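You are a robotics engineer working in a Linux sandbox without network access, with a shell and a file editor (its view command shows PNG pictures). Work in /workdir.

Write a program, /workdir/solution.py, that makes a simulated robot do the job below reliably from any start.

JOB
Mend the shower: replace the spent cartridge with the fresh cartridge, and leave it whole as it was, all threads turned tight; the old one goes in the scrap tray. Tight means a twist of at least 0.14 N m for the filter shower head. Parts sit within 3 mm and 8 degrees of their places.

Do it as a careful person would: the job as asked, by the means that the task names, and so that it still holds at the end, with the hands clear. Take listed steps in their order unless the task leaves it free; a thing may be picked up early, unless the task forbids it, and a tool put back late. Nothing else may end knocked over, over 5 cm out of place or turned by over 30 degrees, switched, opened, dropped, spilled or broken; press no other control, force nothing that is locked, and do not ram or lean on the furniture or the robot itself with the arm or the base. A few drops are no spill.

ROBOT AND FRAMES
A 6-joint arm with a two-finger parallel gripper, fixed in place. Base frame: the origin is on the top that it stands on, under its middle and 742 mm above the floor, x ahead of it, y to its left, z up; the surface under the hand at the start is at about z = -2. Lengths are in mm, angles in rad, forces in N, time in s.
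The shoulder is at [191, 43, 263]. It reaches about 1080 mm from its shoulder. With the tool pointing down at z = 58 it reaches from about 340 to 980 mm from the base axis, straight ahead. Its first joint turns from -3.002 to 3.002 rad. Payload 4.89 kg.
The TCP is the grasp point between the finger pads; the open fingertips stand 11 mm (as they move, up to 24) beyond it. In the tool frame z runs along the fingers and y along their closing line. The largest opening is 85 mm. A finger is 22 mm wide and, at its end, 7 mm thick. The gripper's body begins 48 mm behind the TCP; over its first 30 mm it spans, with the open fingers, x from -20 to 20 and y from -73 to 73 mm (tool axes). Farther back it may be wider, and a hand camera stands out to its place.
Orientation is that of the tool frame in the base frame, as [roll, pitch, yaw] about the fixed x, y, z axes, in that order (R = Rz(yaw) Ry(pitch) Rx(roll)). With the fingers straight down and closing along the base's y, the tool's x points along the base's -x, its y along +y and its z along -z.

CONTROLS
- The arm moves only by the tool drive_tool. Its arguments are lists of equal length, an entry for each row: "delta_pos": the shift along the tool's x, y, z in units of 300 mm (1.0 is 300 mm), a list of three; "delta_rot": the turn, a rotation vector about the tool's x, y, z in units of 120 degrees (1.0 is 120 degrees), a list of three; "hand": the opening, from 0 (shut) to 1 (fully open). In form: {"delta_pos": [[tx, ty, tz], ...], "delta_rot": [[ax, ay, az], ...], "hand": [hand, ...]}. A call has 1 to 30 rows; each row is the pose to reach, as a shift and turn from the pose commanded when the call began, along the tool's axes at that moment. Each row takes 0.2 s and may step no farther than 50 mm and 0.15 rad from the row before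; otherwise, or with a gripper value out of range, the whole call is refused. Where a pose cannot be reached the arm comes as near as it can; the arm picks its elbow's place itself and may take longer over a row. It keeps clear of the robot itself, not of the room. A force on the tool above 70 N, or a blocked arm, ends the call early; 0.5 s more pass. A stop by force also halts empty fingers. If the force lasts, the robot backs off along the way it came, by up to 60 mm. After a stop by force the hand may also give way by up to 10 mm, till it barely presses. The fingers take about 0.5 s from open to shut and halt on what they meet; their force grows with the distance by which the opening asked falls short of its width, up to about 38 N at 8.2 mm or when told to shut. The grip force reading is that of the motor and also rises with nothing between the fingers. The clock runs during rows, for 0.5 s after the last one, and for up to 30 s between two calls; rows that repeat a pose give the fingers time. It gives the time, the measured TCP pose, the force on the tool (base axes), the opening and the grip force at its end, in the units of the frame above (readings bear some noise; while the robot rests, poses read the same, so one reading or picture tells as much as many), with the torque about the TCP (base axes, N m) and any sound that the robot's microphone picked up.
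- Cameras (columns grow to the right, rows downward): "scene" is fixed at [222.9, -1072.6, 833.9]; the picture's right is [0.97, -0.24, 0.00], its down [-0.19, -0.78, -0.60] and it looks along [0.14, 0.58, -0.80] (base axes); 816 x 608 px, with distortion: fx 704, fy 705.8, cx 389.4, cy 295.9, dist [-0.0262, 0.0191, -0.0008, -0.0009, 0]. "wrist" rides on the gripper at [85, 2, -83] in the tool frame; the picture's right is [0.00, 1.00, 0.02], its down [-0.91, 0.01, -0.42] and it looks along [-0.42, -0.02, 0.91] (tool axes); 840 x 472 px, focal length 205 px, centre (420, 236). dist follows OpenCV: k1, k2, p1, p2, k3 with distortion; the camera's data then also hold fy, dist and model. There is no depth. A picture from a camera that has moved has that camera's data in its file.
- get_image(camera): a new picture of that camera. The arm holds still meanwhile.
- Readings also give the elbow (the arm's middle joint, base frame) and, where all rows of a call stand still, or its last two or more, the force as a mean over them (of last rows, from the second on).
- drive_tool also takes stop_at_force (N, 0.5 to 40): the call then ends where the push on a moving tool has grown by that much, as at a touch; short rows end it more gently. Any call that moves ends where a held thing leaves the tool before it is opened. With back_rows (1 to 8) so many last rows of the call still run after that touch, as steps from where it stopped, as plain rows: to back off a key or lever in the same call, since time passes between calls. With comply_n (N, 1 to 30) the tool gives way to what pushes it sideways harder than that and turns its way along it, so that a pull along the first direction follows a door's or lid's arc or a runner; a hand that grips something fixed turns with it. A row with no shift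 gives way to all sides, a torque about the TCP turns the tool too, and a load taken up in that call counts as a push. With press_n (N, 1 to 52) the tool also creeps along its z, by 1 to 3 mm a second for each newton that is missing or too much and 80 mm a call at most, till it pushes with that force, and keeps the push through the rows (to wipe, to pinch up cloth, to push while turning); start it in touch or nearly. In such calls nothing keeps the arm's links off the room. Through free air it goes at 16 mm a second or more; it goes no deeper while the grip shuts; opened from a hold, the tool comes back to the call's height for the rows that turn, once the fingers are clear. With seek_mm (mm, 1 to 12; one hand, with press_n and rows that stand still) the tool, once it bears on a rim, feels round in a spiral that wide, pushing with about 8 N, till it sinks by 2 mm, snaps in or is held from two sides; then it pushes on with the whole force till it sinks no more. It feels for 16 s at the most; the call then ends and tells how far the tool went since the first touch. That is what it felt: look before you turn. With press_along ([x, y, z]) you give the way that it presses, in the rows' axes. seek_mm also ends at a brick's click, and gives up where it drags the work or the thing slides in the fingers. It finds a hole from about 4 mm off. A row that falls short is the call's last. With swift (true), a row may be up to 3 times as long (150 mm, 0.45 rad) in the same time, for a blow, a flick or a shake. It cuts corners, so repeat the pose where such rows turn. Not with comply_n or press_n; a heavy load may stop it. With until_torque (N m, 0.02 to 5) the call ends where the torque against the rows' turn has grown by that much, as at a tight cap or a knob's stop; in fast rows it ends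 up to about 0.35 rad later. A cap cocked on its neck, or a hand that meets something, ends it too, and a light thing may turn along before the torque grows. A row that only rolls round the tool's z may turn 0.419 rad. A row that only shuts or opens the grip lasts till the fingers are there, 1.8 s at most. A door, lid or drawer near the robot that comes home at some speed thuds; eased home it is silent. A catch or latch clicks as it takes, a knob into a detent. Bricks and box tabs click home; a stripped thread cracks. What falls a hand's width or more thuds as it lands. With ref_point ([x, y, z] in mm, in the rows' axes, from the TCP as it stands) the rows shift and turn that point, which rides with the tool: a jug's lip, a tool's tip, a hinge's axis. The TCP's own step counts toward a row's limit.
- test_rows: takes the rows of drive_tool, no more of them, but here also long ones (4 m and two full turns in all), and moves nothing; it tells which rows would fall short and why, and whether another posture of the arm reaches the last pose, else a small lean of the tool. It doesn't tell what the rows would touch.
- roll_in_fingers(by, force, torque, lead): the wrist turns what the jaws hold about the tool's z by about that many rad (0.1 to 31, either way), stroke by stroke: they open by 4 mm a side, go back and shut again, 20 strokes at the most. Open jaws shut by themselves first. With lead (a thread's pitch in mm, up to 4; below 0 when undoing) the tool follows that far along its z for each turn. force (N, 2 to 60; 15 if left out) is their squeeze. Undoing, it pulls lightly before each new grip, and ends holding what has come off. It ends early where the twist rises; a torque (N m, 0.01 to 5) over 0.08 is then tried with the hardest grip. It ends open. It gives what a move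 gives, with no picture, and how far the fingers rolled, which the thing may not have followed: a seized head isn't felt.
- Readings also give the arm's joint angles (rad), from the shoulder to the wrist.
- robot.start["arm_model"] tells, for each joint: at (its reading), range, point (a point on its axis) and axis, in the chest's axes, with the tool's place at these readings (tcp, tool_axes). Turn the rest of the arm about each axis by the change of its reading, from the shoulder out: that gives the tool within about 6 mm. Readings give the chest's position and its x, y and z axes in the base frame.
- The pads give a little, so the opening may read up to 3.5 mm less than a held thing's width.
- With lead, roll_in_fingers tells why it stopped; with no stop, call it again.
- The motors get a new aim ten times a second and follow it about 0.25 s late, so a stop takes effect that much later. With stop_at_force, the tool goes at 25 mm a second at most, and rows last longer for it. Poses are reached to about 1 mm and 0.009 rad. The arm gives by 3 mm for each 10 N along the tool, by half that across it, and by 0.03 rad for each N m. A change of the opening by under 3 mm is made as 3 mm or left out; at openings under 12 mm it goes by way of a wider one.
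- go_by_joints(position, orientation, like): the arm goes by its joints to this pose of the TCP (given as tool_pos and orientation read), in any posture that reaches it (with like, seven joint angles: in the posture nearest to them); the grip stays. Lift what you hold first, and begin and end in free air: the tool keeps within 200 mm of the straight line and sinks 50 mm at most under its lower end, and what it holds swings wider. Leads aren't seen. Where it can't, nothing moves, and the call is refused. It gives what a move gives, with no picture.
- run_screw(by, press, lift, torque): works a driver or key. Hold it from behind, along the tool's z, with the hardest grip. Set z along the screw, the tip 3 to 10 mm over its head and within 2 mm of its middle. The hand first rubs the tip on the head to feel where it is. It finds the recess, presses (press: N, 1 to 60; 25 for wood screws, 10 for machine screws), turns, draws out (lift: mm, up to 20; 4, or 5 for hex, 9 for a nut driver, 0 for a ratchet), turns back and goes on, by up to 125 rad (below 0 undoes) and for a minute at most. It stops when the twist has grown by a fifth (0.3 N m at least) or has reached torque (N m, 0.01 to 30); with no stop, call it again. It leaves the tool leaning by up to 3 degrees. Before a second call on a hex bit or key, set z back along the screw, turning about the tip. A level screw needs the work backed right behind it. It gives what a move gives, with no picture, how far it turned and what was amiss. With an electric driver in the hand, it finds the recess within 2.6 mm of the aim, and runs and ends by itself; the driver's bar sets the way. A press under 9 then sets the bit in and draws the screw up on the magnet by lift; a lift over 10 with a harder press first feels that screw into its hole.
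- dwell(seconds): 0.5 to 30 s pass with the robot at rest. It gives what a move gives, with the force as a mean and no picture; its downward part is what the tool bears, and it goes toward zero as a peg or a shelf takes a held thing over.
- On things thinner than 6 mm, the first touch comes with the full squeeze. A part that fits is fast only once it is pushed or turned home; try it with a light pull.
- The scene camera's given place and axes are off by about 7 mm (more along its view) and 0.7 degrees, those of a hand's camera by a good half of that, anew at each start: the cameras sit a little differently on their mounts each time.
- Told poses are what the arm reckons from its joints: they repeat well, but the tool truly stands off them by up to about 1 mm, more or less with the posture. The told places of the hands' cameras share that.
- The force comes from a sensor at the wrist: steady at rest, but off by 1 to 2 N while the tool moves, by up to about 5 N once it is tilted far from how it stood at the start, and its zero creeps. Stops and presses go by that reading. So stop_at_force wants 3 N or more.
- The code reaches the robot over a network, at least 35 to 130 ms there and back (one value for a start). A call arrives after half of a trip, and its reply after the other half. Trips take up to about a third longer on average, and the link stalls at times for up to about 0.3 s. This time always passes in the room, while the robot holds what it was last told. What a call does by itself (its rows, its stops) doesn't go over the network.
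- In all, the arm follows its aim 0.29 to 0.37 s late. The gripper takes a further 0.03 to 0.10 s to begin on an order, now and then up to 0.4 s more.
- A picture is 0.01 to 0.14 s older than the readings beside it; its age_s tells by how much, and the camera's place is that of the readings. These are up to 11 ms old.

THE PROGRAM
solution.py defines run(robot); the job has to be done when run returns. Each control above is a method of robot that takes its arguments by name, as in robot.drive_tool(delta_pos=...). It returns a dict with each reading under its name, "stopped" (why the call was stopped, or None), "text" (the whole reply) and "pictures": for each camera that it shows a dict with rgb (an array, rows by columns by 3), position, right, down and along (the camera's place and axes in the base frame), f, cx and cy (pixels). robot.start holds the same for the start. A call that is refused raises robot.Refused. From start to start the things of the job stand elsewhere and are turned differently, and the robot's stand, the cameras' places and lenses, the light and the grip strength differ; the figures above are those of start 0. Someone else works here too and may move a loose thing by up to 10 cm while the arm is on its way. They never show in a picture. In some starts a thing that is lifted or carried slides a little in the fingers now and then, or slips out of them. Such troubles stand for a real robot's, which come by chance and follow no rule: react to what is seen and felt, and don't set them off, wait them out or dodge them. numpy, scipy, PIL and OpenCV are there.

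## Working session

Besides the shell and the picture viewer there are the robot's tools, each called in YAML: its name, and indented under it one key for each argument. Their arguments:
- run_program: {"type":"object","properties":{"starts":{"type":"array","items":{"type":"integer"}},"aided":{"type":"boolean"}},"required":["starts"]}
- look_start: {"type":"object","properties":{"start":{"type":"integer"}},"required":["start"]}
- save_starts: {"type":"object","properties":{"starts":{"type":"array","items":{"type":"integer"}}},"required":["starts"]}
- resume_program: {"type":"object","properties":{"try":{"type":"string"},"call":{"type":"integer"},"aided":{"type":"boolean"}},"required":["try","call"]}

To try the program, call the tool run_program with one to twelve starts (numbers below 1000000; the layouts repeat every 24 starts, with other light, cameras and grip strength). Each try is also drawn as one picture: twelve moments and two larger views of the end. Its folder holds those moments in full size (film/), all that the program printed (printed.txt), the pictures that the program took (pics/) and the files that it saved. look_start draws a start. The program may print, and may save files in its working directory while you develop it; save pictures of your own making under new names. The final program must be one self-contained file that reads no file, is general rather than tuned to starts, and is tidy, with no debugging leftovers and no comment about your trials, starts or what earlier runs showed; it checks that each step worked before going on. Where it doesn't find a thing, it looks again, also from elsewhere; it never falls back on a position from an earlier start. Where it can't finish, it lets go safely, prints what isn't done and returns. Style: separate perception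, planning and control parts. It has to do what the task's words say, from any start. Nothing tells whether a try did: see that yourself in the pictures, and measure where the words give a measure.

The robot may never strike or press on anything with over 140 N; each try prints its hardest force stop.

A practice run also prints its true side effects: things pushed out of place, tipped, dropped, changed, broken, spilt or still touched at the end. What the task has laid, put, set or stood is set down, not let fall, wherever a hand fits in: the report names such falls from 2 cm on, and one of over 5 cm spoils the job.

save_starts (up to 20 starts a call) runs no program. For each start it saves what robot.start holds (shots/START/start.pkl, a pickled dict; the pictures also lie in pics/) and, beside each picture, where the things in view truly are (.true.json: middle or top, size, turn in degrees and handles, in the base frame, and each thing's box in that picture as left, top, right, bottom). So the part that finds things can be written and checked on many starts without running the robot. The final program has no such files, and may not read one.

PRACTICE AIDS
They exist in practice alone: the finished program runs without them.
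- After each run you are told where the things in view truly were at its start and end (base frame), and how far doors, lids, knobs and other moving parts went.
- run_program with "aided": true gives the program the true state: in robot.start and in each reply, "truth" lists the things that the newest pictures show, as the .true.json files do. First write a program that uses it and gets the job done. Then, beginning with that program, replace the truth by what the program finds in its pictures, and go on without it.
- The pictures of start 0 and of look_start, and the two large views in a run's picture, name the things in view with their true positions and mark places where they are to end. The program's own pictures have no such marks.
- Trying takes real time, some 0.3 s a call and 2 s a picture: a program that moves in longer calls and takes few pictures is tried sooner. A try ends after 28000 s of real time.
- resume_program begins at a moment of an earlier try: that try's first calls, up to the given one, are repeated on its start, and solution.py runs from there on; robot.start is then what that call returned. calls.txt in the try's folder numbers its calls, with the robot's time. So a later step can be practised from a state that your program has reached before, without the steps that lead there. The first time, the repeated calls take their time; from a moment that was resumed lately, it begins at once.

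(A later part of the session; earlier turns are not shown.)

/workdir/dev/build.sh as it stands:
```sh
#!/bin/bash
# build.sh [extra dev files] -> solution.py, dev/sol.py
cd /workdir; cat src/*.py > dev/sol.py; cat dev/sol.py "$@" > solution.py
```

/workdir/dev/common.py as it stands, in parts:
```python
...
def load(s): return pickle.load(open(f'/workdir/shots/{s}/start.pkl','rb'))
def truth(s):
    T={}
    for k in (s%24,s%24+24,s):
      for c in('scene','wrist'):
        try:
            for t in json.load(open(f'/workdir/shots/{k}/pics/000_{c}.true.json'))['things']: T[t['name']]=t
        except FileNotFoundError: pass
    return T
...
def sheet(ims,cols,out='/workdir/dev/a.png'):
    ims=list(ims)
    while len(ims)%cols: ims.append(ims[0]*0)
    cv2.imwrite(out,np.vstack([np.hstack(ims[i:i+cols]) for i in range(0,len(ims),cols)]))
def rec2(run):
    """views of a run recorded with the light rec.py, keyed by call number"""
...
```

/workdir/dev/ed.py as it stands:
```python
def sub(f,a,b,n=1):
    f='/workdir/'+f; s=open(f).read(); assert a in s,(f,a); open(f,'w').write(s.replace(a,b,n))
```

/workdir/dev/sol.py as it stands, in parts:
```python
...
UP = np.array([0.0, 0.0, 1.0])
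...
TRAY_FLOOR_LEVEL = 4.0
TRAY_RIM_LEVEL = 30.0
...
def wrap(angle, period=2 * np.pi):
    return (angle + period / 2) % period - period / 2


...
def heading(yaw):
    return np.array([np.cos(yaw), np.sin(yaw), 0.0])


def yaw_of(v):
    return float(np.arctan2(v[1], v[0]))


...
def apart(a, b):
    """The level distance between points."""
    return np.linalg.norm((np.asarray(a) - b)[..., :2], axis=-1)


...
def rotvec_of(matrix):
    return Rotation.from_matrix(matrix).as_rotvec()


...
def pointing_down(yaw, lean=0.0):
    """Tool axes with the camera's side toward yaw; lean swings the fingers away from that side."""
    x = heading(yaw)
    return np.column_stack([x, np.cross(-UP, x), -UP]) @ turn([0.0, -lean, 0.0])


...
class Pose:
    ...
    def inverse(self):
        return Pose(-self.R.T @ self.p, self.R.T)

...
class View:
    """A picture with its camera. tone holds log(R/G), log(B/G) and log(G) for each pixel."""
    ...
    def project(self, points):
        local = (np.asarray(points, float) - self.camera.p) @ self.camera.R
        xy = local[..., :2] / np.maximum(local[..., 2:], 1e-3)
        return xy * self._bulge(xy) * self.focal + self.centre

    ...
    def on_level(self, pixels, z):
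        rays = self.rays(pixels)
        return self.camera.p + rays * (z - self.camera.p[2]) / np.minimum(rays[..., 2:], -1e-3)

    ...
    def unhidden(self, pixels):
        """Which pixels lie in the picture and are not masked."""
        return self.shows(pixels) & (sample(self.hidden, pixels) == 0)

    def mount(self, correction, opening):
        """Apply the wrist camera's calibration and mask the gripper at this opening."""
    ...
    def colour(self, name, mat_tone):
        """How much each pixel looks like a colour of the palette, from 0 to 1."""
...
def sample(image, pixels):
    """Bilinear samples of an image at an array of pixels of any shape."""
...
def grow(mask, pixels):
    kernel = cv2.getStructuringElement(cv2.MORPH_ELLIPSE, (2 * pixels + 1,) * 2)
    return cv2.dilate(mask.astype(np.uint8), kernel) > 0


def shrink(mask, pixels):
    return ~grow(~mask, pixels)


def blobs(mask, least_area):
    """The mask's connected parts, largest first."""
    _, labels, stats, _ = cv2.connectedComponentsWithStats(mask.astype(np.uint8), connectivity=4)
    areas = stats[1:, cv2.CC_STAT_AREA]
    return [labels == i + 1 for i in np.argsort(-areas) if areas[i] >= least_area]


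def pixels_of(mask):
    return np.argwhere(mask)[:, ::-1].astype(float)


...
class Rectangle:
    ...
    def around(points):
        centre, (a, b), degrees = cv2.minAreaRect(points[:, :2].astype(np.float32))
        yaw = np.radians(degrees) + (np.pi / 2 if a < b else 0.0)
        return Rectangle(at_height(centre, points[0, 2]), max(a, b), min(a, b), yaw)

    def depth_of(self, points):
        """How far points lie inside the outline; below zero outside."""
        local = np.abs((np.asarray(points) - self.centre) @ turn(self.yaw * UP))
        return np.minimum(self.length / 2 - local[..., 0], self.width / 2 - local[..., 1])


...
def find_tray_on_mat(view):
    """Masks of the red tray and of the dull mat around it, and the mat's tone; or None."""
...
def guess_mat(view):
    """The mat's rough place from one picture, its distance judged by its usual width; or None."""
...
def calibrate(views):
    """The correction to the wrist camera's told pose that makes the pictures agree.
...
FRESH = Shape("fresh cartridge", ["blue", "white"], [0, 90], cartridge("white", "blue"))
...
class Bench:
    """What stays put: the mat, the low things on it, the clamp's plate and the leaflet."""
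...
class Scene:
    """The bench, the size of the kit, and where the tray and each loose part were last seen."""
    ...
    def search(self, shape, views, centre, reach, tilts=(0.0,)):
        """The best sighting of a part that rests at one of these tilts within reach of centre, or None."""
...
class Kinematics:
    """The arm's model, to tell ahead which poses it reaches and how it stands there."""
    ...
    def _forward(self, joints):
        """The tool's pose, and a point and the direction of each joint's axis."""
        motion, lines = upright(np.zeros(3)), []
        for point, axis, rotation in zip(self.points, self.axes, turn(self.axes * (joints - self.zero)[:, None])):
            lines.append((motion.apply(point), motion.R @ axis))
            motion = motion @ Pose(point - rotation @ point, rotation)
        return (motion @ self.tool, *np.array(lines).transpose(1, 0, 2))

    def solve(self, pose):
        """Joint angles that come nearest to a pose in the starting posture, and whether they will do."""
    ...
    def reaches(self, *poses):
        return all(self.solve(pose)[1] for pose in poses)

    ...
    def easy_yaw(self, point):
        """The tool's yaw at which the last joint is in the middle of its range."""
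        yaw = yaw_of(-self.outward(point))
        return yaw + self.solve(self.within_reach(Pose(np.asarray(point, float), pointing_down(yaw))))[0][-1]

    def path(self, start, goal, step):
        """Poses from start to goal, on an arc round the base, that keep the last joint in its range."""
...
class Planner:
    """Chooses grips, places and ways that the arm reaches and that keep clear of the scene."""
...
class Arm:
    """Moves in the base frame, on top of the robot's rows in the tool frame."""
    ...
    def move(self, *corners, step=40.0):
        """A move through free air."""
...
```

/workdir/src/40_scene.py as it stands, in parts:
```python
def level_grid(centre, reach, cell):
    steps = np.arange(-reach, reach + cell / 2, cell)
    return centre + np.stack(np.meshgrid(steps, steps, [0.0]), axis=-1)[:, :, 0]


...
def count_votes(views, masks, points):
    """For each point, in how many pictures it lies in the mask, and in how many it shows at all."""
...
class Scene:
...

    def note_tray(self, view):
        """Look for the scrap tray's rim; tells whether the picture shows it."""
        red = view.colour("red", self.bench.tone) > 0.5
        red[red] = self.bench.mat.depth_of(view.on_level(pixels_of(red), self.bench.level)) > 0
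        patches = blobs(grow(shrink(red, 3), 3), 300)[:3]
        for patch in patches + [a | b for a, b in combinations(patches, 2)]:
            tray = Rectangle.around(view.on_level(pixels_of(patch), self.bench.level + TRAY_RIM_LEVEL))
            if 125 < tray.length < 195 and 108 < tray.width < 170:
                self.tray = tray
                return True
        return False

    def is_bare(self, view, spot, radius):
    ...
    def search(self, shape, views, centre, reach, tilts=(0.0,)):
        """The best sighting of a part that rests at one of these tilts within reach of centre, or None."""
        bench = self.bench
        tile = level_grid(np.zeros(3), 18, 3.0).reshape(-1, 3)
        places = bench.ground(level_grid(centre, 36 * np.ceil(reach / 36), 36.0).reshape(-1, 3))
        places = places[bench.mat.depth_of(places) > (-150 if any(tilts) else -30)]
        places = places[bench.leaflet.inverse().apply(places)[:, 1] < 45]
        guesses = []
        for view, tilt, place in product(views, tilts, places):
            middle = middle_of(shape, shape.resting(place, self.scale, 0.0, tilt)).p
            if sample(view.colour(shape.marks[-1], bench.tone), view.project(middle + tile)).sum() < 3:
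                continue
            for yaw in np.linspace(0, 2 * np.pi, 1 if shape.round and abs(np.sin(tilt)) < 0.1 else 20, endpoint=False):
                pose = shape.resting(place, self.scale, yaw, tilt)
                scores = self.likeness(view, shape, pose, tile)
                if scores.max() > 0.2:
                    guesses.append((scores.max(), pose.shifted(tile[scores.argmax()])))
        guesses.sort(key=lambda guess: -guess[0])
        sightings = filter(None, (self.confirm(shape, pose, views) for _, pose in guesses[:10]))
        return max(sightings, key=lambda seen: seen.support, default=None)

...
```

View /workdir/start0/pics/000_scene.png

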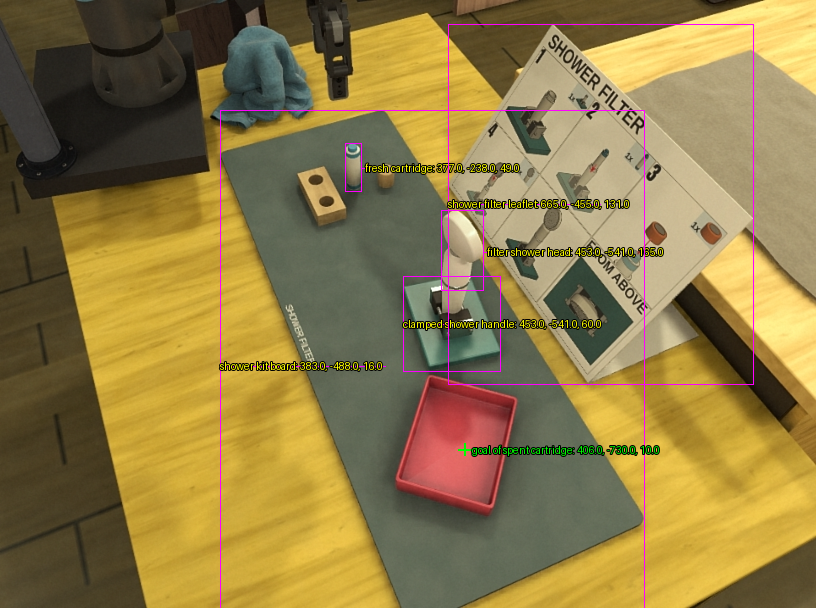

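```bash
cd /workdir && ls runs dev; cat dev/common.py dev/ed.py dev/mo.py; ls runs/015_start8; cat shots/0/pics/*scene.true.json 2>/dev/null || find shots/0 -type f
```

```text
dev:
a.png
b.png
build.sh
c0.pkl
common.py
dims.py
e1.py
e2.py
e_survey.py
e_thread.py
ed.py
lib0.py
m0.png
m1.png
m2.png
m3.png
mo.py
mont.py
rec.py
sol.py
t.py
t2.py
tab.py

runs:
003_start0
004_start0
005_start0
006_start0
007_start0
008_start0
009_start0
010_start0
011_start0
011_start11
011_start15
011_start2
011_start20
011_start3
012_start3
013_start24
014_start0
015_start1
015_start10
015_start11
015_start13
015_start2
015_start3
015_start4
015_start5
015_start6
015_start7
015_start8
015_start9
016_start8
017_start8
018_start13
019_start8
import pickle,json,numpy as np,cv2,glob,sys
np.set_printoptions(precision=2, suppress=True, linewidth=200)
def load(s): return pickle.load(open(f'/workdir/shots/{s}/start.pkl','rb'))
def truth(s):
    T={}
    for k in (s%24,s%24+24,s):
      for c in('scene','wrist'):
        try:
            for t in json.load(open(f'/workdir/shots/{k}/pics/000_{c}.true.json'))['things']: T[t['name']]=t
        except FileNotFoundError: pass
    return T
def rec(run):
    from sol import View,Pose
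    R=pickle.load(open(glob.glob(f'/workdir/runs/{run}/rec.pkl')[0],'rb')); V=[]
    for r in R:
        v=View(r['pic'],Pose(r['p'],r['R'])); v.tag=r['tag']; v.truth={t['name']:t for t in r['truth'] or []}; v.opening=r['opening']; V.append(v)
    return V
def png(f,corr):
    from sol import View
    d=json.load(open(f[:-4]+'.json')); d['rgb']=cv2.imread(f)[...,::-1].copy(); v=View(d); v.camera=v.told@corr; return v
def overlay(v,items,size=320,pad=10,box=None):
    pts=[v.project(s.pose.apply(s.scale*sh.edges(s.pose.inverse().apply(v.camera.p)/s.scale)[0])) for sh,s in items]
    a=np.vstack(pts) if box is None else np.array(box); c=(a.min(0)+a.max(0))/2; h=min(300,(a.max(0)-a.min(0)).max()/2+pad); k=size/(2*h)
    M=np.array([[k,0,size/2-k*c[0]],[0,k,size/2-k*c[1]]]); im=cv2.warpAffine(v.rgb[...,::-1],M,(size,size),flags=cv2.INTER_CUBIC)
    im=cv2.convertScaleAbs(im,alpha=min(2.5,235/max(1,np.percentile(im,99))))
    for P,col in zip(pts,[(255,0,255),(0,255,0),(0,255,255),(255,255,0)]):
        for p,u in zip(P,v.unhidden(P)):
            if u and np.abs(p).max()<1e4: cv2.circle(im,tuple(np.round(M@[*p,1]).astype(int).tolist()),1,col,-1)
    return im
def sheet(ims,cols,out='/workdir/dev/a.png'):
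    ims=list(ims)
    while len(ims)%cols: ims.append(ims[0]*0)
    cv2.imwrite(out,np.vstack([np.hstack(ims[i:i+cols]) for i in range(0,len(ims),cols)]))
def rec2(run):
    """views of a run recorded with the light rec.py, keyed by call number"""
    from sol import View,Pose
    d=glob.glob(f'/workdir/runs/{run}')[-1]; R=pickle.load(open(d+'/rec.pkl','rb')); st=pickle.load(open(d+'/state.pkl','rb'))
    files=sorted(glob.glob(d+'/pics/*.png'))[2:]; V={}
    for r,f in zip(R,files):
        pic=dict(r['pic']); pic['rgb']=cv2.imread(f)[...,::-1].copy()
        v=View(pic,Pose(r['p'],r['R'])); v.tag=r['tag']; v.truth={t['name']:t for t in r['truth'] or []}; v.opening=r['opening']; v.file=f; v.cam=r['cam']
        if st and r['cam']=='wrist': v.mount(Pose(*st['corr']),r['opening'])
        V[r['n']]=v
    return V
def sub(f,a,b,n=1):
    f='/workdir/'+f; s=open(f).read(); assert a in s,(f,a); open(f,'w').write(s.replace(a,b,n))
import sys,cv2,numpy as np
# mo.py out cols scale x0,y0,x1,y1 files...
out,cols,sc,box=sys.argv[1:5]; cols=int(cols); sc=float(sc)
ims=[]
for f in sys.argv[5:]:
    im=cv2.imread(f)
    if box!='-':
        x0,y0,x1,y1=map(int,box.split(',')); im=im[y0:y1,x0:x1]
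    im=cv2.resize(im,None,fx=sc,fy=sc,interpolation=cv2.INTER_CUBIC if sc>1 else cv2.INTER_AREA)
    cv2.putText(im,'/'.join(f.replace('/pics','').split('/')[-2:])[:-4],(3,12),0,0.4,(255,0,255),1); ims.append(im)
H=max(i.shape[0] for i in ims);W=max(i.shape[1] for i in ims)
ims=[cv2.copyMakeBorder(i,0,H-i.shape[0],0,W-i.shape[1],0) for i in ims]
while len(ims)%cols: ims.append(ims[0]*0)
cv2.imwrite(out,np.vstack([np.hstack(ims[i:i+cols]) for i in range(0,len(ims),cols)]))
calls.txt
film
film.png
pics
printed.txt
rec.pkl
solution.py
state.pkl
{"time_s": 0.0, "things": [{"name": "clamped shower handle", "centre": [453.0, -541.0, 60.0], "size": [142.0, 104.0, 109.0], "yaw": -90.0, "tilt": 0, "foot_top_z": [6.0, 115.0], "box": [403, 276, 500, 371]}, {"name": "fresh cartridge", "centre": [377.0, -238.0, 49.0], "size": [23.0, 23.0, 87.0], "yaw": 118.0, "tilt": 0, "foot_top_z": [6.0, 93.0], "box": [345, 143, 361, 191]}, {"name": "filter shower head", "centre": [453.0, -541.0, 165.0], "size": [68.0, 37.0, 117.0], "yaw": 108.0, "tilt": 0, "foot_top_z": [107.0, 223.0], "box": [441, 210, 483, 290]}, {"name": "scrap tray", "top": [406.0, -730.0, 10.0], "size": [142.0, 109.0], "yaw": -121.0}, {"name": "shower kit board", "centre": [383.0, -488.0, 16.0], "size": [833.0, 312.0, 36.0], "yaw": -81.0, "tilt": 0, "foot_top_z": [-2.0, 34.0], "box": [220, 110, 644, 617]}, {"name": "shower filter leaflet", "centre": [665.0, -455.0, 131.0], "size": [420.0, 193.0, 265.0], "yaw": -79.0, "tilt": 0, "foot_top_z": [-2.0, 263.0], "box": [448, 24, 753, 384]}]}
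```

```bash
cd /workdir && cat dev/e_thread.py; cut -c1-900 runs/019_start8/printed.txt | tail -20; tail -5 runs/019_start8/calls.txt | cut -c1-400; cd dev; python -c "
from common import *
for s in range(40):
    T={}
    for c in('scene','wrist'):
        for t in json.load(open(f'/workdir/shots/{s}/pics/000_{c}.true.json'))['things']: T[t['name']]=t
    h=T.get('filter shower head');k=T.get('clamped shower handle');f=T.get('fresh cartridge');tr=T.get('scrap tray')
    r=lambda t:t and int(np.hypot(*(t.get('centre') or t['top'])[:2]))
    print(s,h and k and (h['yaw']-k['yaw']+90)%180-90,f and f['tilt'],r(k),r(f),r(tr),tr and tr['size'],end=' | ')
"
```

```text
def run(robot):
    np.set_printoptions(precision=1, suppress=True)
    T={}
    n0=Arm._note
    def note(s,r): n0(s,r); s.reply=r; T.update({t['name']:t for t in r.get('truth') or []})
    Arm._note=note
    a=Arm(robot); a.asked_opening=0; a.rest(); H=a.pose.p.copy(); tot=[0.0]
    def hd(tag): h=T['filter shower head']; print(tag,'yaw',h['yaw'],'tilt',h['tilt'],'tot %.0f'%np.degrees(tot[0]),a.pose.p-H,a.reply['wrist_force'],a.twist)
    def roll(ang,*x,**k):
        w=a.wrist; a.roll(ang,*x,**k); tot[0]+=a.wrist-w
    def regrip(way):
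        z=a.pose.p[2]-0.4; y=a.pose.yaw+np.pi; a.set_opening(85); a.roll(-way*np.pi); a.settle(Pose(at_height(H,z),pointing_down(y))); a.set_opening(0)
    def tighten():
        for k in range(30):
            if a.wrist>2.7: regrip(1)
            roll(min(2.9-a.wrist,3.2),step=0.15,press_n=5,until_torque=0.12)
            if a.stopped: break
        for k in range(30):
            if a.wrist>2.85: regrip(1)
            roll(0.03)
            if a.twist>0.33: break
        hd('tight')
    def undo(ang):
        while ang>0.01:
            if a.wrist<-2.7: regrip(-1)
            d=min(ang,2.9+a.wrist); roll(-d,-d*3/2/np.pi,step=0.25); ang-=d
    rng=np.random.default_rng(1)
    for cyc in range(4):
        tot[0]=0; hd('set'); z0=a.pose.p[2]; a.rest(3,press_n=5); o=[]
        for k in range(10):
            o.append('%.0f:%.1f/%.2f'%(np.degrees(tot[0]),a.pose.p[2]-z0,a.twist)); roll(0.06,step=0.03,press_n=5)
        print(*o)
        tighten(); n=tot[0]; tot[0]=0
        undo(n-0.9)
        if a.wrist<-1.5: regrip(-1)
        z0=a.pose.p[2]; o=[]
        for k in range(25):
            roll(-0.08,press_n=3,press_along=[0,0,-1]); o.append('%.0f:%.1f/%.0f'%(np.degrees(tot[0]),a.pose.p[2]-z0,a.reply['wrist_force'][2]))
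            if a.pose.p[2]-z0>9: break
        print(*o); hd('off')
        if a.wrist>1.5: undo(1.5)
        a.settle(Pose(at_height(H,a.pose.p[2])+np.r_[rng.uniform(-.6,.6,2),0],pointing_down(a.pose.yaw))); a.feel(a.pose.raised(-30),step=1.6)
set yaw 151.0 tilt 1 tot 0 [0.2 0.5 1.1] [0.0, -0.3, 0.3] 0.01
0:0.0/0.03 3:0.0/0.06 6:-2.2/0.05 10:-2.2/0.05 14:-2.3/0.04 17:-2.3/0.05 20:-2.3/0.04 24:-2.3/0.05 27:-2.4/0.05 31:-2.4/0.06
tight yaw -76.0 tilt 0 tot 946 [-0.5  0.1 -8. ] [-1.3, 0.2, -0.2] 1.38
Traceback (most recent call last):
  File "solution.py", line 1668, in run
    roll(-0.08,press_n=3,press_along=[0,0,-1]); o.append('%.0f:%.1f/%.0f'%(np.degrees(tot[0]),a.pose.p[2]-z0,a.reply['wrist_force'][2]))
    ~~~~^^^^^^^^^^^^^^^^^^^^^^^^^^^^^^^^^^^^^^
  File "solution.py", line 1640, in roll
    w=a.wrist; a.roll(ang,*x,**k); tot[0]+=a.wrist-w
               ~~~~~~^^^^^^^^^^^^
  File "solution.py", line 1178, in roll
    self._rows(share * advance * UP, share * angle * UP, **options)
    ~~~~~~~~~~^^^^^^^^^^^^^^^^^^^^^^^^^^^^^^^^^^^^^^^^^^^^^^^^^^^^^
  File "solution.py", line 1164, in _rows
    raise Trouble("a move fell short")
<run_path>.Trouble: a move fell short
351 643.3 s drive_tool
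352 644.2 s drive_tool
353 645.2 s drive_tool
354 646.1 s drive_tool
355 647.0 s drive_tool
0 18.0 0 705 445 835 [142.0, 109.0] | 1 12.0 0 543 397 816 [130.0, 121.0] | 2 41.0 0 938 957 985 [148.0, 114.0] | 3 89.0 0 511 443 781 [137.0, 122.0] | 4 -64.0 0 551 427 801 [131.0, 125.0] | 5 -51.0 0 574 439 807 [144.0, 135.0, 28.0] | 6 -35.0 0 442 400 720 [134.0, 122.0] | 7 0.0 0 614 424 799 [135.0, 115.0] | 8 35.0 0 617 457 841 [149.0, 114.0] | 9 0.0 0 598 423 819 [128.0, 128.0] | 10 0.0 0 581 385 754 [142.0, 120.0] | 11 -6.0 0 910 998 973 [138.0, 127.0] | 12 0.0 0 523 449 834 [145.0, 120.0] | 13 8.0 0 876 944 978 [145.0, 122.0] | 14 5.0 0 484 404 790 [131.0, 115.0] | 15 -52.0 0 492 427 823 [143.0, 111.0] | 16 49.0 0 605 414 802 [144.0, 126.0] | 17 0.0 0 901 951 989 [138.0, 112.0] | 18 14.0 0 908 969 1022 [138.0, 112.0] | 19 0.0 0 515 421 804 [134.0, 128.0] | 20 73.0 0 495 381 809 [141.0, 120.0] | 21 0.0 0 892 956 965 [142.0, 118.0] | 22 0.0 0 549 440 754 [158.0, 121.0, 29.0] | 23 0.0 0 586 439 850 [138.0, 119.0] | 24 18.0 0 705 445 835 [142.0, 109.0] | 25 12.0 0 543 397 816 [130.0, 121.0] | 26 41.0 0 938 957 985 [148.0, 114.0] | 27 89.0 0 511 443 781 [137.0, 122.0] | 28 -64.0 0 551 427 801 [131.0, 125.0] | 29 -51.0 0 574 439 807 [132.0, 123.0] | 30 -35.0 0 442 400 720 [134.0, 122.0] | 31 0.0 0 614 424 799 [135.0, 115.0] | 32 35.0 0 617 457 841 [162.0, 126.0, 31.0] | 33 0.0 0 598 423 819 [128.0, 128.0] | 34 0.0 0 581 385 754 [142.0, 120.0] | 35 -6.0 0 910 998 973 [138.0, 127.0] | 36 0.0 0 523 449 834 [145.0, 120.0] | 37 8.0 0 876 944 978 [145.0, 122.0] | 38 5.0 0 484 404 789 [143.0, 126.0, 29.0] | 39 -52.0 0 492 427 823 [143.0, 111.0] | 
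```

```bash
cd /workdir && dev/build.sh && cat >> dev/common.py <<'EOF'
def world(run):
    """(planner, views) rebuilt from a run's survey"""
    import sol,os,re
    from sol import Bench,Scene,Planner,Kinematics,calibrate,guess_mat,FRESH
    V=rec2(run); n=int(re.search(r'start(\d+)',run).group(1))
    sv=[v for v in V.values() if v.tag.endswith('survey/_pictures_from')][:12]
    rough=guess_mat([v for v in V.values() if '_find_mat' in v.tag][-1])
    corr,pts=calibrate(sv); b=Bench([v.mount(corr,85) for v in sv],pts,rough); b=Bench(sv,pts,b.mat)
    s=Scene(b,sv[-4:]); any(map(s.note_tray,sv))
    s.parts[FRESH]=next(filter(None,(s.search(FRESH,[v],b.mat.centre,b.mat.length/2) for v in sv[::-1]))).pose
    return Planner(Kinematics(load(n%24)),s),V
def cached(run):
    import os,sol
    f=f'/workdir/dev/cache/{run}.pkl'; os.makedirs('/workdir/dev/cache',exist_ok=True)
    if not os.path.exists(f):
        P,_=world(run); P.scene.parts={k.name:v for k,v in P.scene.parts.items()}; pickle.dump(P,open(f,'wb'))
    P=pickle.load(open(f,'rb')); S={s.name:s for s in (sol.HEAD,sol.FRESH)}; P.scene.parts={S[k]:v for k,v in P.scene.parts.items()}
    return P
EOF
cd dev; nproc; time (ls ../runs | grep 015_ | xargs -P 4 -I{} python -c "
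from common import *
cached('{}')"); for s in 5 10; do grep -n -i -B3 -A1 "fell short" ../runs/015_start$s/printed.txt | head -8 | cut -c1-420; done
```

```text
2
39-[151 320s]   tray True [ 344.4 -725.5   33.1] [350.0, -728.0, 15.0]
40-Stopped because the scrap tray is not seen clearly. Not done: scrap spent cartridge, insert fresh cartridge, refit cap, screw head on.
41-[153 325s]    extra {'out of reach, approached as far as the arm can': "row 10 (row 10: the arm would meet the robot's body; short by 20.0 mm and 0.035 rad)"}
42:The hand could not withdraw: a move fell short.
43-[153 325s] real 419 cpu 33
40-[169 349s]   tray True [ 387.8 -646.3   30.9] [393.0, -644.0, 14.0]
41-Stopped because the scrap tray is not seen clearly. Not done: scrap spent cartridge, insert fresh cartridge, refit cap, screw head on.
42-[171 354s]    extra {'out of reach, approached as far as the arm can': "row 10 (row 10: the arm would meet the robot's body; short by 28.0 mm and 0.017 rad)"}
43:The hand could not withdraw: a move fell short.
44-[171 354s] real 456 cpu 33
real	2m43.287s
user	4m56.481s
sys	0m10.953s
```

```bash
cd /workdir && python - <<'EOF'
import sys; sys.path.insert(0,'dev')
from ed import sub
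sub('src/40_scene.py','''        red = view.colour("red", self.bench.tone) > 0.5
        red[red] = self.bench.mat.depth_of(view.on_level(pixels_of(red), self.bench.level)) > 0
        patches = blobs(grow(shrink(red, 3), 3), 300)[:3]
        for patch in patches + [a | b for a, b in combinations(patches, 2)]:
            tray = Rectangle.around(view.on_level(pixels_of(patch), self.bench.level + TRAY_RIM_LEVEL))
            if 125 < tray.length < 195 and 108 < tray.width < 170:
                self.tray = tray
                return True
        return False
''','''        bench = self.bench
        foot = level_grid(bench.mat.centre + TRAY_FLOOR_LEVEL * UP, bench.mat.length / 2 + 50, 2.0)
        rim = foot + (TRAY_RIM_LEVEL - TRAY_FLOOR_LEVEL) * UP
        red = bench.mat.depth_of(foot) > 0
        for level in (foot, rim):
            votes, shown = count_votes(views, [view.colour("red", bench.tone) for view in views], level)
            red &= (votes > 0.5) & (votes > 0.6 * shown)
        patches = blobs(grow(shrink(red, 2), 2), 100)[:3]
        for patch in patches + [a | b for a, b in combinations(patches, 2)]:
            tray = Rectangle.around(rim[patch])
            if 125 < tray.length < 195 and 108 < tray.width < 170:
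                return tray
        return None
''')
sub('src/40_scene.py','''    def note_tray(self, view):
        """Look for the scrap tray's rim; tells whether the picture shows it."""''','''    def find_tray(self, views):
        """The scrap tray's rim, from what is red both at its level and at its foot; or None."""''')
sub('dev/common.py',"any(map(s.note_tray,sv))","s.tray=s.find_tray(sv)")
EOF
dev/build.sh; cd dev; cat > t.py <<'EOF'
from common import *; from sol import *
import os,re
np.set_printoptions(precision=0)
for run in sorted(r for r in os.listdir('../runs') if r.startswith('015_')):
    P=cached(run); V=rec2(run); s=P.scene; t=truth(int(run[9:]))['scrap tray']; c=np.array(t.get('top') or t['centre'])
    f=lambda r:r and f"{(r.centre-c)[:2]} {r.length:.0f}x{r.width:.0f} {np.degrees(wrap(r.yaw-np.radians(t['yaw']),np.pi/2)):.0f}"
    sv=[v for v in V.values() if v.tag.endswith('survey/_pictures_from')][:12]
    print(run,t['size'],'all',f(s.find_tray(sv)),'| carry',*[f(s.find_tray([v])) for v in V.values() if 'scrap_spent_cartridge/carry_over' in v.tag][:3],sep='; ')
EOF
python t.py
```

```text
015_start1; [130.0, 121.0]; all; [1. 2.] 142x134 -0; | carry; [ 31. -24.] 151x116 13; [ 36. -29.] 149x124 13; [ 28. -22.] 151x124 13
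015_start10; [142.0, 120.0]; all; [1. 0.] 153x130 -0; | carry; [-14. -11.] 131x117 -1; [-2. -1.] 151x130 -0; None
015_start11; [138.0, 127.0]; all; [-0. -2.] 150x139 0; | carry; [-0.  1.] 148x139 1; [-0.  1.] 148x139 0
015_start13; [145.0, 122.0]; all; [-0. -2.] 154x134 -0; | carry; [-0. -2.] 154x133 -0
015_start2; [148.0, 114.0]; all; [0. 1.] 164x128 -0; | carry; [ 6. -4.] 151x128 -0
015_start3; [137.0, 122.0]; all; [1. 2.] 151x136 0; | carry; None; [ 18. -14.] 156x144 27; [ 25. -10.] 147x108 -9
015_start4; [131.0, 125.0]; all; [2. 2.] 141x138 0; | carry; [ 0. -1.] 142x138 0
015_start5; [144.0, 135.0, 28.0]; all; [1. 2.] 142x131 0; | carry; None; None; None
015_start6; [134.0, 122.0]; all; [-2.  0.] 145x135 -1; | carry; [-5.  8.] 134x122 -1
015_start7; [135.0, 115.0]; all; [-0.  1.] 147x126 0; | carry; None; [1. 1.] 144x125 0; None
015_start8; [149.0, 114.0]; all; [-1. 12.] 143x113 -0; | carry; None; None; None
015_start9; [128.0, 128.0]; all; [1. 1.] 138x138 0; | carry; [ 1. -1.] 138x136 1
```

```bash
cd /workdir/dev; cat > t2.py <<'EOF'
from common import *; from sol import *
ims=[]
for run in ['015_start1','015_start3','015_start5','015_start8']:
    P=cached(run); V=rec2(run); s=P.scene
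    vs=[v for v in V.values() if 'scrap_spent_cartridge/carry_over' in v.tag]
    for v in vs[:1]:
        m=v.colour('red',s.bench.tone); im=v.rgb[...,::-1].copy(); b=np.dstack([v.hidden//2,m*255,m*255]).astype(np.uint8)
        ims+=[cv2.resize(im,None,fx=.6,fy=.6),cv2.resize(b,None,fx=.6,fy=.6)]
sheet(ims,2)
EOF
python t2.py
```

```text
(no output)
```

View /workdir/dev/a.png

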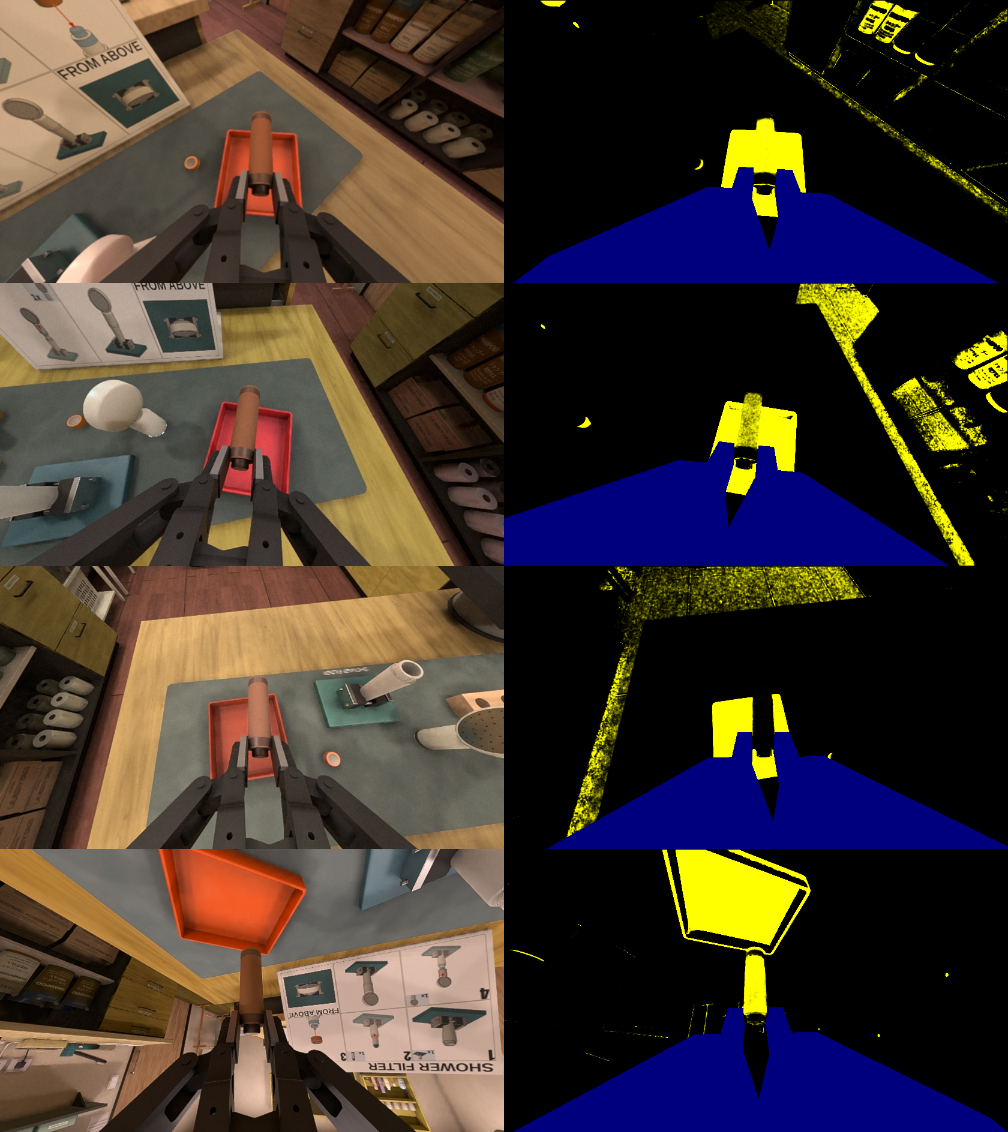

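```bash
cd /workdir/dev; cat > t2.py <<'EOF'
from common import *; from sol import *
import os
for run in sorted(r for r in os.listdir('../runs') if r.startswith('015_')):
    P=cached(run); V=rec2(run); s=P.scene
    sv=[v for v in V.values() if v.tag.endswith('survey/_pictures_from')][:8]
    g=level_grid(s.tray.centre,100,3.); g=g[s.tray.depth_of(g)>9]
    T=np.vstack([sample(v.tone,v.project(g))[v.unhidden(v.project(g))] for v in sv])-s.bench.tone
    print(run,*np.percentile(T,[1,50,99],axis=0).T)
EOF
python t2.py
```

```text
015_start1 [0.7  0.81 1.12] [-0.72 -0.29 -0.2 ] [-0.79  0.06  0.27]
015_start10 [0.06 0.75 1.03] [-0.04  0.1   0.12] [-1.   -0.23  0.89]
015_start11 [0.54 0.72 1.31] [-0.27 -0.08 -0.02] [-1.33  0.01  0.21]
015_start13 [0.11 0.66 0.99] [-0.42 -0.18 -0.02] [-1.06 -0.06  0.55]
015_start2 [0.14 0.89 1.31] [-0.21 -0.05  0.  ] [-1.07 -0.08  0.21]
015_start3 [0.88 1.04 1.5 ] [0.1  0.13 0.16] [-1.1  -0.2  -0.02]
015_start4 [0.64 0.75 1.05] [-0.02  0.05  0.08] [-0.93 -0.1   0.11]
015_start5 [0.55 0.65 0.93] [-0.29 -0.12 -0.06] [-1.04 -0.22 -0.02]
015_start6 [0.71 0.79 1.16] [0.15 0.18 0.22] [-1.06 -0.24 -0.04]
015_start7 [0.76 0.88 1.22] [-0.14 -0.03  0.01] [-1.13 -0.35 -0.14]
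015_start8 [0.13 0.88 1.  ] [-0.97 -0.62 -0.08] [-0.73 -0.21  0.59]
015_start9 [0.63 0.7  0.97] [-0.65 -0.29 -0.2 ] [-0.78 -0.07  0.19]
```

```bash
cd /workdir/dev; cat > t2.py <<'EOF'
from common import *; from sol import *
run='015_start8';P=cached(run); V=rec2(run); s=P.scene
v=[v for v in V.values() if 'scrap_spent_cartridge/carry_over' in v.tag][0]
for y in range(130,175,5): print(y,v.rgb[y,380],v.tone[y,380]-s.bench.tone)
for n in range(24):
    d=load(n); v=View(d['pictures']['scene']); f=find_tray_on_mat(v)
    if f: print(n,*np.percentile(v.tone[shrink(f[0],2)]-f[2],[3,50,97],axis=0).T[:2],end=';')
EOF
python t2.py
```

```text
130 [195  72  29] [ 0.92 -0.72 -0.3 ]
135 [177  62  22] [ 0.95 -0.81 -0.42]
140 [167  54  16] [ 1.02 -0.93 -0.54]
145 [166  57  18] [ 1.01 -0.96 -0.57]
150 [147  39   0] [ 1.19 -1.71 -0.83]
155 [159  41   0] [ 1.19 -1.76 -0.76]
160 [173  46   0] [ 1.19 -1.83 -0.68]
165 [149  97  79] [ 0.39 -0.14  0.02]
170 [113 111 107] [-0.    0.01  0.11]
0 [0.72 0.85 1.21] [0.14 0.17 0.22];1 [0.77 0.86 1.19] [-0.91 -0.35 -0.26];2 [0.75 0.94 1.2 ] [-0.    0.06  0.09];3 [0.82 1.06 1.54] [-0.11  0.02  0.06];4 [0.67 0.76 0.96] [-0.01  0.05  0.08];5 [0.62 0.69 0.92] [-0.45 -0.22 -0.17];6 [0.7  0.84 1.19] [0.1  0.15 0.18];7 [0.77 0.91 1.2 ] [-0.2  -0.08 -0.03];8 [0.77 0.87 1.16] [-1.28 -0.55 -0.39];9 [0.64 0.73 1.01] [-0.36 -0.15 -0.11];10 [0.68 0.79 1.07] [-0.15 -0.04  0.  ];11 [0.72 0.86 1.15] [-0.17 -0.07 -0.02];12 [0.75 0.89 1.16] [-0.1  -0.    0.03];13 [0.62 0.74 0.94] [-0.47 -0.25 -0.15];14 [0.68 0.77 1.07] [-1.28 -0.48 -0.35];15 [0.75 0.9  1.17] [-0.44 -0.22 -0.13];16 [0.8  0.95 1.33] [-0.3  -0.09 -0.04];17 [0.87 1.08 1.38] [-0.27 -0.09 -0.03];18 [0.7  0.81 1.07] [-0.98 -0.43 -0.29];19 [0.72 0.84 1.16] [-0.83 -0.35 -0.27];20 [0.49 0.67 1.13] [-1.38 -0.6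  -0.44];21 [0.62 0.72 0.95] [-0.92 -0.43 -0.3 ];22 [0.88 1.02 1.32] [0.09 0.15 0.19];23 [0.7  0.76 0.96] [-0.41 -0.23 -0.18];
```

```bash
cd /workdir; cat > dev/e_body.py <<'EOF'

def run(robot):
    import pickle
    a=Arm(robot); k=a.kinematics; rng=np.random.default_rng(0); out=[]
    a.move(Pose(np.array([330,-480,330.]),pointing_down(k.easy_yaw(np.array([330,-480,330.])))))
    while len(out)<700:
        r=rng.uniform(330,620) if rng.random()<0.8 else rng.uniform(620,1050)
        g=Pose(r*heading(np.radians(rng.uniform(-115,-5)))+rng.uniform(20,340)*UP,pointing_down(rng.uniform(0,7),np.radians(rng.choice([0,0,0,-12,25,-25,37,-37,-46,-55]))))
        if not k.reaches(g): continue
        P=k.path(a.pose,g,150); P=P[::-1][::max(1,len(P)//4)][::-1]
        rows=[a.pose.inverse()@p for p in P]
        try: rep=robot.test_rows(delta_pos=[(x.p/300).tolist() for x in rows],delta_rot=[(rotvec_of(x.R)/np.radians(120)).tolist() for x in rows],hand=[1]*len(rows))
        except robot.Refused as e: rep=str(e)
        out.append((g.p,g.R,len(rows),rep))
    pickle.dump(out,open('body.pkl','wb'))
    for o in out[:3]: print(o[3])
EOF
dev/build.sh dev/e_body.py
```

```text
(no output)
```

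run_program:
  starts: [6]
  aided: true

```text
start 6: the program ran to its end; ended at 86 s after 702 calls; force stops 0; side effects: none; picture: runs/020_start6/film.png
truly, at the start (base frame, mm): clamped shower handle middle [432.0, -98.0, 60.0], turned -44.0 degrees; fresh cartridge middle [394.0, 74.0, 48.0], turned 173.0 degrees; filter shower head middle [432.0, -98.0, 168.0], turned 101.0 degrees; scrap tray top [632.0, -347.0, 7.0], turned 113.0 degrees
truly, at the end (base frame, mm): clamped shower handle middle [432.0, -98.0, 60.0], turned -44.0 degrees; fresh cartridge middle [394.0, 74.0, 48.0], turned 173.0 degrees; filter shower head middle [432.0, -98.0, 168.0], turned 101.0 degrees; scrap tray top [632.0, -347.0, 7.0], turned 113.0 degrees
dy; short by 110.0 mm and 0.524 rad; no clear posture reaches the last pose from here; it does with the tool turned by [-0.175, 0.122, 0.157] rad about the base axes)", 'would fall short': "row 5 (row 5: the arm would meet the robot's body; short by 110.0 mm and 0.524 rad; no clear posture reaches the last pose from here; it does with the tool turned by [-0.175, 0.122, 0.157] rad about the base axes)", 'truth': [{'name': 'clamped shower handle', 'centre': [432.0, -98.0, 60.0], 'size': [147.0, 108.0, 113.0], 'yaw': -44.0, 'tilt': 0, 'foot_top_z': [3.0, 116.0]}, {'name': 'fresh cartridge', 'centre': [394.0, 74.0, 48.0], 'size': [24.0, 24.0, 90.0], 'yaw': 173.0, 'tilt': 0, 'foot_top_z': [3.0, 94.0]}, {'name': 'filter shower head', 'centre': [432.0, -98.0, 168.0], 'size': [70.0, 38.0, 121.0], 'yaw': 101.0, 'tilt': 0, 'foot_top_z': [108.0, 229.0]}, {'name': 'scrap tray', 'top': [632.0, -347.0, 7.0], 'size': [134.0, 122.0], 'yaw': 113.0}], 'pictures': {}}
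{'stopped': None, 'text': 'every row is in reach', 'every row is in reach': '', 'truth': [{'name': 'clamped shower handle', 'centre': [432.0, -98.0, 60.0], 'size': [147.0, 108.0, 113.0], 'yaw': -44.0, 'tilt': 0, 'foot_top_z': [3.0, 116.0]}, {'name': 'fresh cartridge', 'centre': [394.0, 74.0, 48.0], 'size': [24.0, 24.0, 90.0], 'yaw': 173.0, 'tilt': 0, 'foot_top_z': [3.0, 94.0]}, {'name': 'filter shower head', 'centre': [432.0, -98.0, 168.0], 'size': [70.0, 38.0, 121.0], 'yaw': 101.0, 'tilt': 0, 'foot_top_z': [108.0, 229.0]}, {'name': 'scrap tray', 'top': [632.0, -347.0, 7.0], 'size': [134.0, 122.0], 'yaw': 113.0}], 'pictures': {}}
{'stopped': None, 'text': "would fall short: row 4, 5 (row 4: the arm would meet the robot's body; short by 74.0 mm and 0.07 rad; no clear posture reaches the last pose from here)", 'would fall short': "row 4, 5 (row 4: the arm would meet the robot's body; short by 74.0 mm and 0.07 rad; no clear posture reaches the last pose from here)", 'truth': [{'name': 'clamped shower handle', 'centre': [432.0, -98.0, 60.0], 'size': [147.0, 108.0, 113.0], 'yaw': -44.0, 'tilt': 0, 'foot_top_z': [3.0, 116.0]}, {'name': 'fresh cartridge', 'centre': [394.0, 74.0, 48.0], 'size': [24.0, 24.0, 90.0], 'yaw': 173.0, 'tilt': 0, 'foot_top_z': [3.0, 94.0]}, {'name': 'filter shower head', 'centre': [432.0, -98.0, 168.0], 'size': [70.0, 38.0, 121.0], 'yaw': 101.0, 'tilt': 0, 'foot_top_z': [108.0, 229.0]}, {'name': 'scrap tray', 'top': [632.0, -347.0, 7.0], 'size': [134.0, 122.0], 'yaw': 113.0}], 'pictures': {}}
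```

```bash
cd /workdir/dev; cat > t2.py <<'EOF'
from common import *; from sol import *
import re,collections
import matplotlib; matplotlib.use('Agg'); import matplotlib.pyplot as pl
k=Kinematics(load(6)); D=pickle.load(open('../runs/020_start6/body.pkl','rb')); C=collections.Counter(); X=[]
for p,R,n,rep in D:
    t=rep if isinstance(rep,str) else rep['text']
    m=re.match(r'would fall short: row ([\d, ]+) \(row \d+: ([^;]*)',t)
    bad=0 if not m else 1+(str(n) in m.group(1).replace(',',' ').split())
    C[(m.group(2) if m else t[:40],bad)]+=1
    j=k.solve(Pose(p,R))[0]; pts=k._forward(j)[1]
    X.append([bad,*j,apart(pts[3],k.base),pts[3][2],apart(p,k.base),p[2],np.degrees(yaw_of(p))])
print(C,k.limits,k.base); X=np.array(X); c=np.array(['g','orange','r'])[X[:,0].astype(int)]
f,a=pl.subplots(2,3,figsize=(13,7)); N='bad j1 j2 j3 j4 j5 j6 rw zw r z bearing'.split()
for ax,(i,j) in zip(a.flat,[(1,2),(3,2),(7,8),(4,5),(11,9),(1,7)]): ax.scatter(X[:,i],X[:,j],c=c,s=8); ax.set_xlabel(N[i]); ax.set_ylabel(N[j]); ax.grid()
pl.tight_layout(); pl.savefig('a.png',dpi=85)
for n in range(24):
    T=truth(n); print(n,[(int(np.hypot(*c[:2])),int(np.degrees(yaw_of(c)))) for c in [(T[x].get('centre') or T[x]['top']) for x in ('fresh cartridge','clamped shower handle','scrap tray')]],end=' ')
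EOF
python t2.py
```

```text
Traceback (most recent call last):
  File "/workdir/dev/t2.py", line 3, in <module>
    import matplotlib; matplotlib.use('Agg'); import matplotlib.pyplot as pl
    ^^^^^^^^^^^^^^^^^
ModuleNotFoundError: No module named 'matplotlib'
```

View /workdir/dev/a.png

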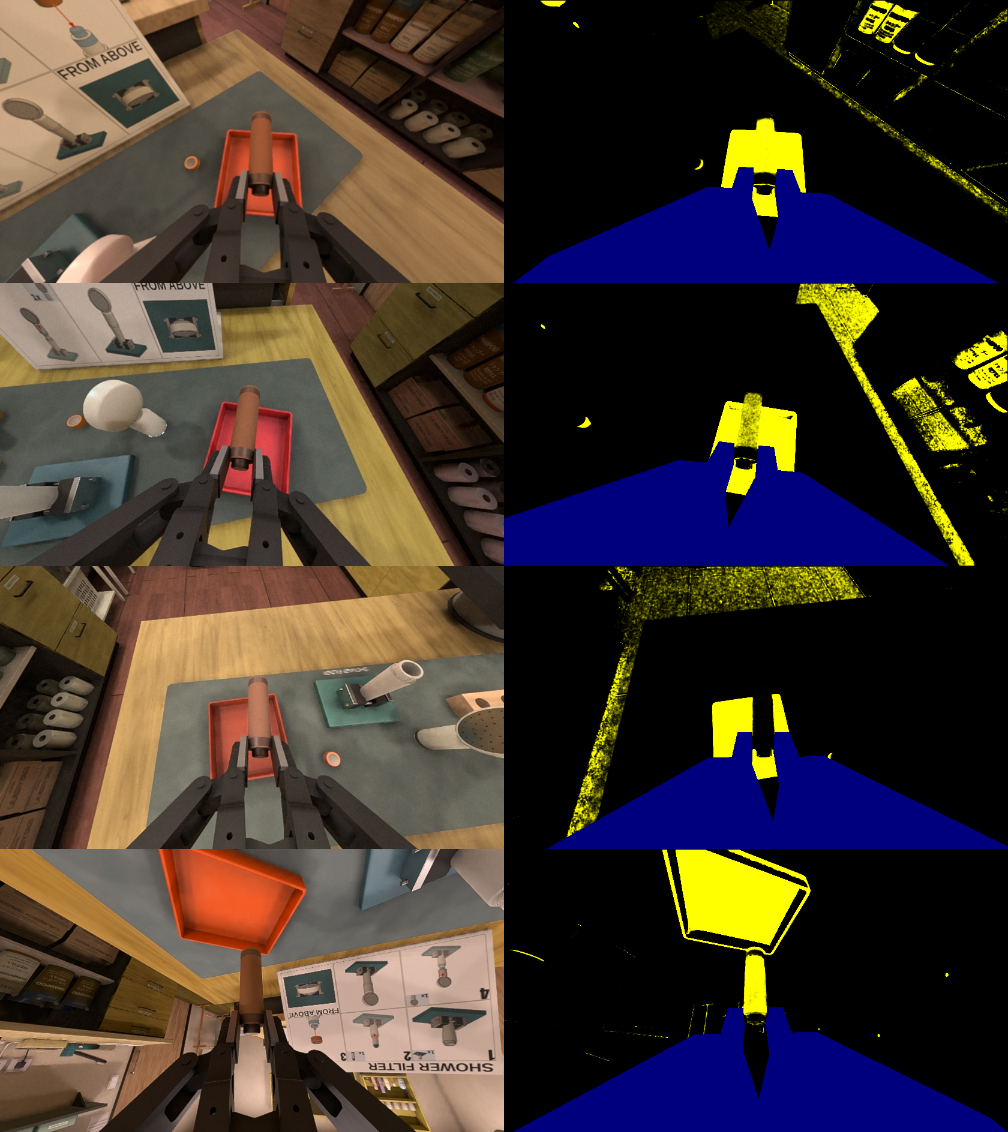

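```bash
cd /workdir/dev; cat >> common.py <<'EOF'
def scatter(x,y,cols,label,W=360,H=260):
    im=np.full((H,W,3),255,np.uint8); fx=lambda v:int(35+(v-x.min())/np.ptp(x)*(W-45)); fy=lambda v:int(H-20-(v-y.min())/np.ptp(y)*(H-35))
    for t in np.linspace(0,1,6):
        a,b=x.min()+t*np.ptp(x),y.min()+t*np.ptp(y); cv2.line(im,(fx(a),0),(fx(a),H),(225,)*3); cv2.line(im,(0,fy(b)),(W,fy(b)),(225,)*3)
        cv2.putText(im,'%.3g'%a,(fx(a)-18,H-4),0,.33,0); cv2.putText(im,'%.3g'%b,(0,fy(b)),0,.33,0)
    for a,b,c in zip(x,y,cols): cv2.circle(im,(fx(a),fy(b)),2,[(0,170,0),(0,170,255),(0,0,255),(255,0,0)][int(c)],-1)
    cv2.putText(im,label,(40,10),0,.45,0); return im
EOF
sed -i '/matplotlib/d; /^f,a=pl/,/^pl.tight/d' t2.py; cat >> t2.py <<'EOF'
N='bad j1 j2 j3 j4 j5 j6 rw zw r z bearing'.split()
sheet([scatter(X[:,i],X[:,j],X[:,0],N[j]+' vs '+N[i]) for i,j in [(1,2),(3,2),(7,8),(4,5),(11,9),(1,7)]],3); np.save('X.npy',X)
EOF
python t2.py
```

```text
Counter({('every row is in reach', 0): 513, ("the arm would meet the robot's body", 2): 173, ('joint 6 at its end (1 is at the shoulder)', 2): 14}) [[-2.87  2.87]
 [-1.56  1.85]
 [ 0.23  2.66]
 [-1.05  4.66]
 [-2.87  2.87]
 [-2.93  2.93]] [60.2 -0.1  0. ]
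0 [(445, -32), (705, -50), (835, -60)] 1 [(397, -38), (543, -58), (816, -75)] 2 [(957, -11), (938, 4), (985, 18)] 3 [(443, -39), (511, -66), (781, -72)] 4 [(427, -48), (551, -61), (801, -74)] 5 [(439, -32), (574, -61), (807, -64)] 6 [(400, 10), (442, -12), (720, -28)] 7 [(424, -42), (614, -48), (799, -60)] 8 [(457, -38), (617, -58), (841, -66)] 9 [(423, -33), (598, -49), (819, -60)] 10 [(385, -20), (581, -50), (754, -58)] 11 [(998, -23), (910, -11), (973, 4)] 12 [(449, -23), (523, -50), (834, -56)] 13 [(944, -8), (876, 0), (978, 12)] 14 [(404, -36), (484, -50), (790, -61)] 15 [(427, -33), (492, -45), (823, -59)] 16 [(414, -38), (605, -64), (802, -71)] 17 [(951, -13), (901, 2), (989, 14)] 18 [(969, -5), (908, 8), (1022, 22)] 19 [(421, -48), (515, -64), (804, -78)] 20 [(381, -21), (495, -48), (809, -59)] 21 [(956, -3), (892, 9), (965, 24)] 22 [(440, -47), (549, -55), (754, -63)] 23 [(439, -38), (586, -46), (850, -57)] 
```

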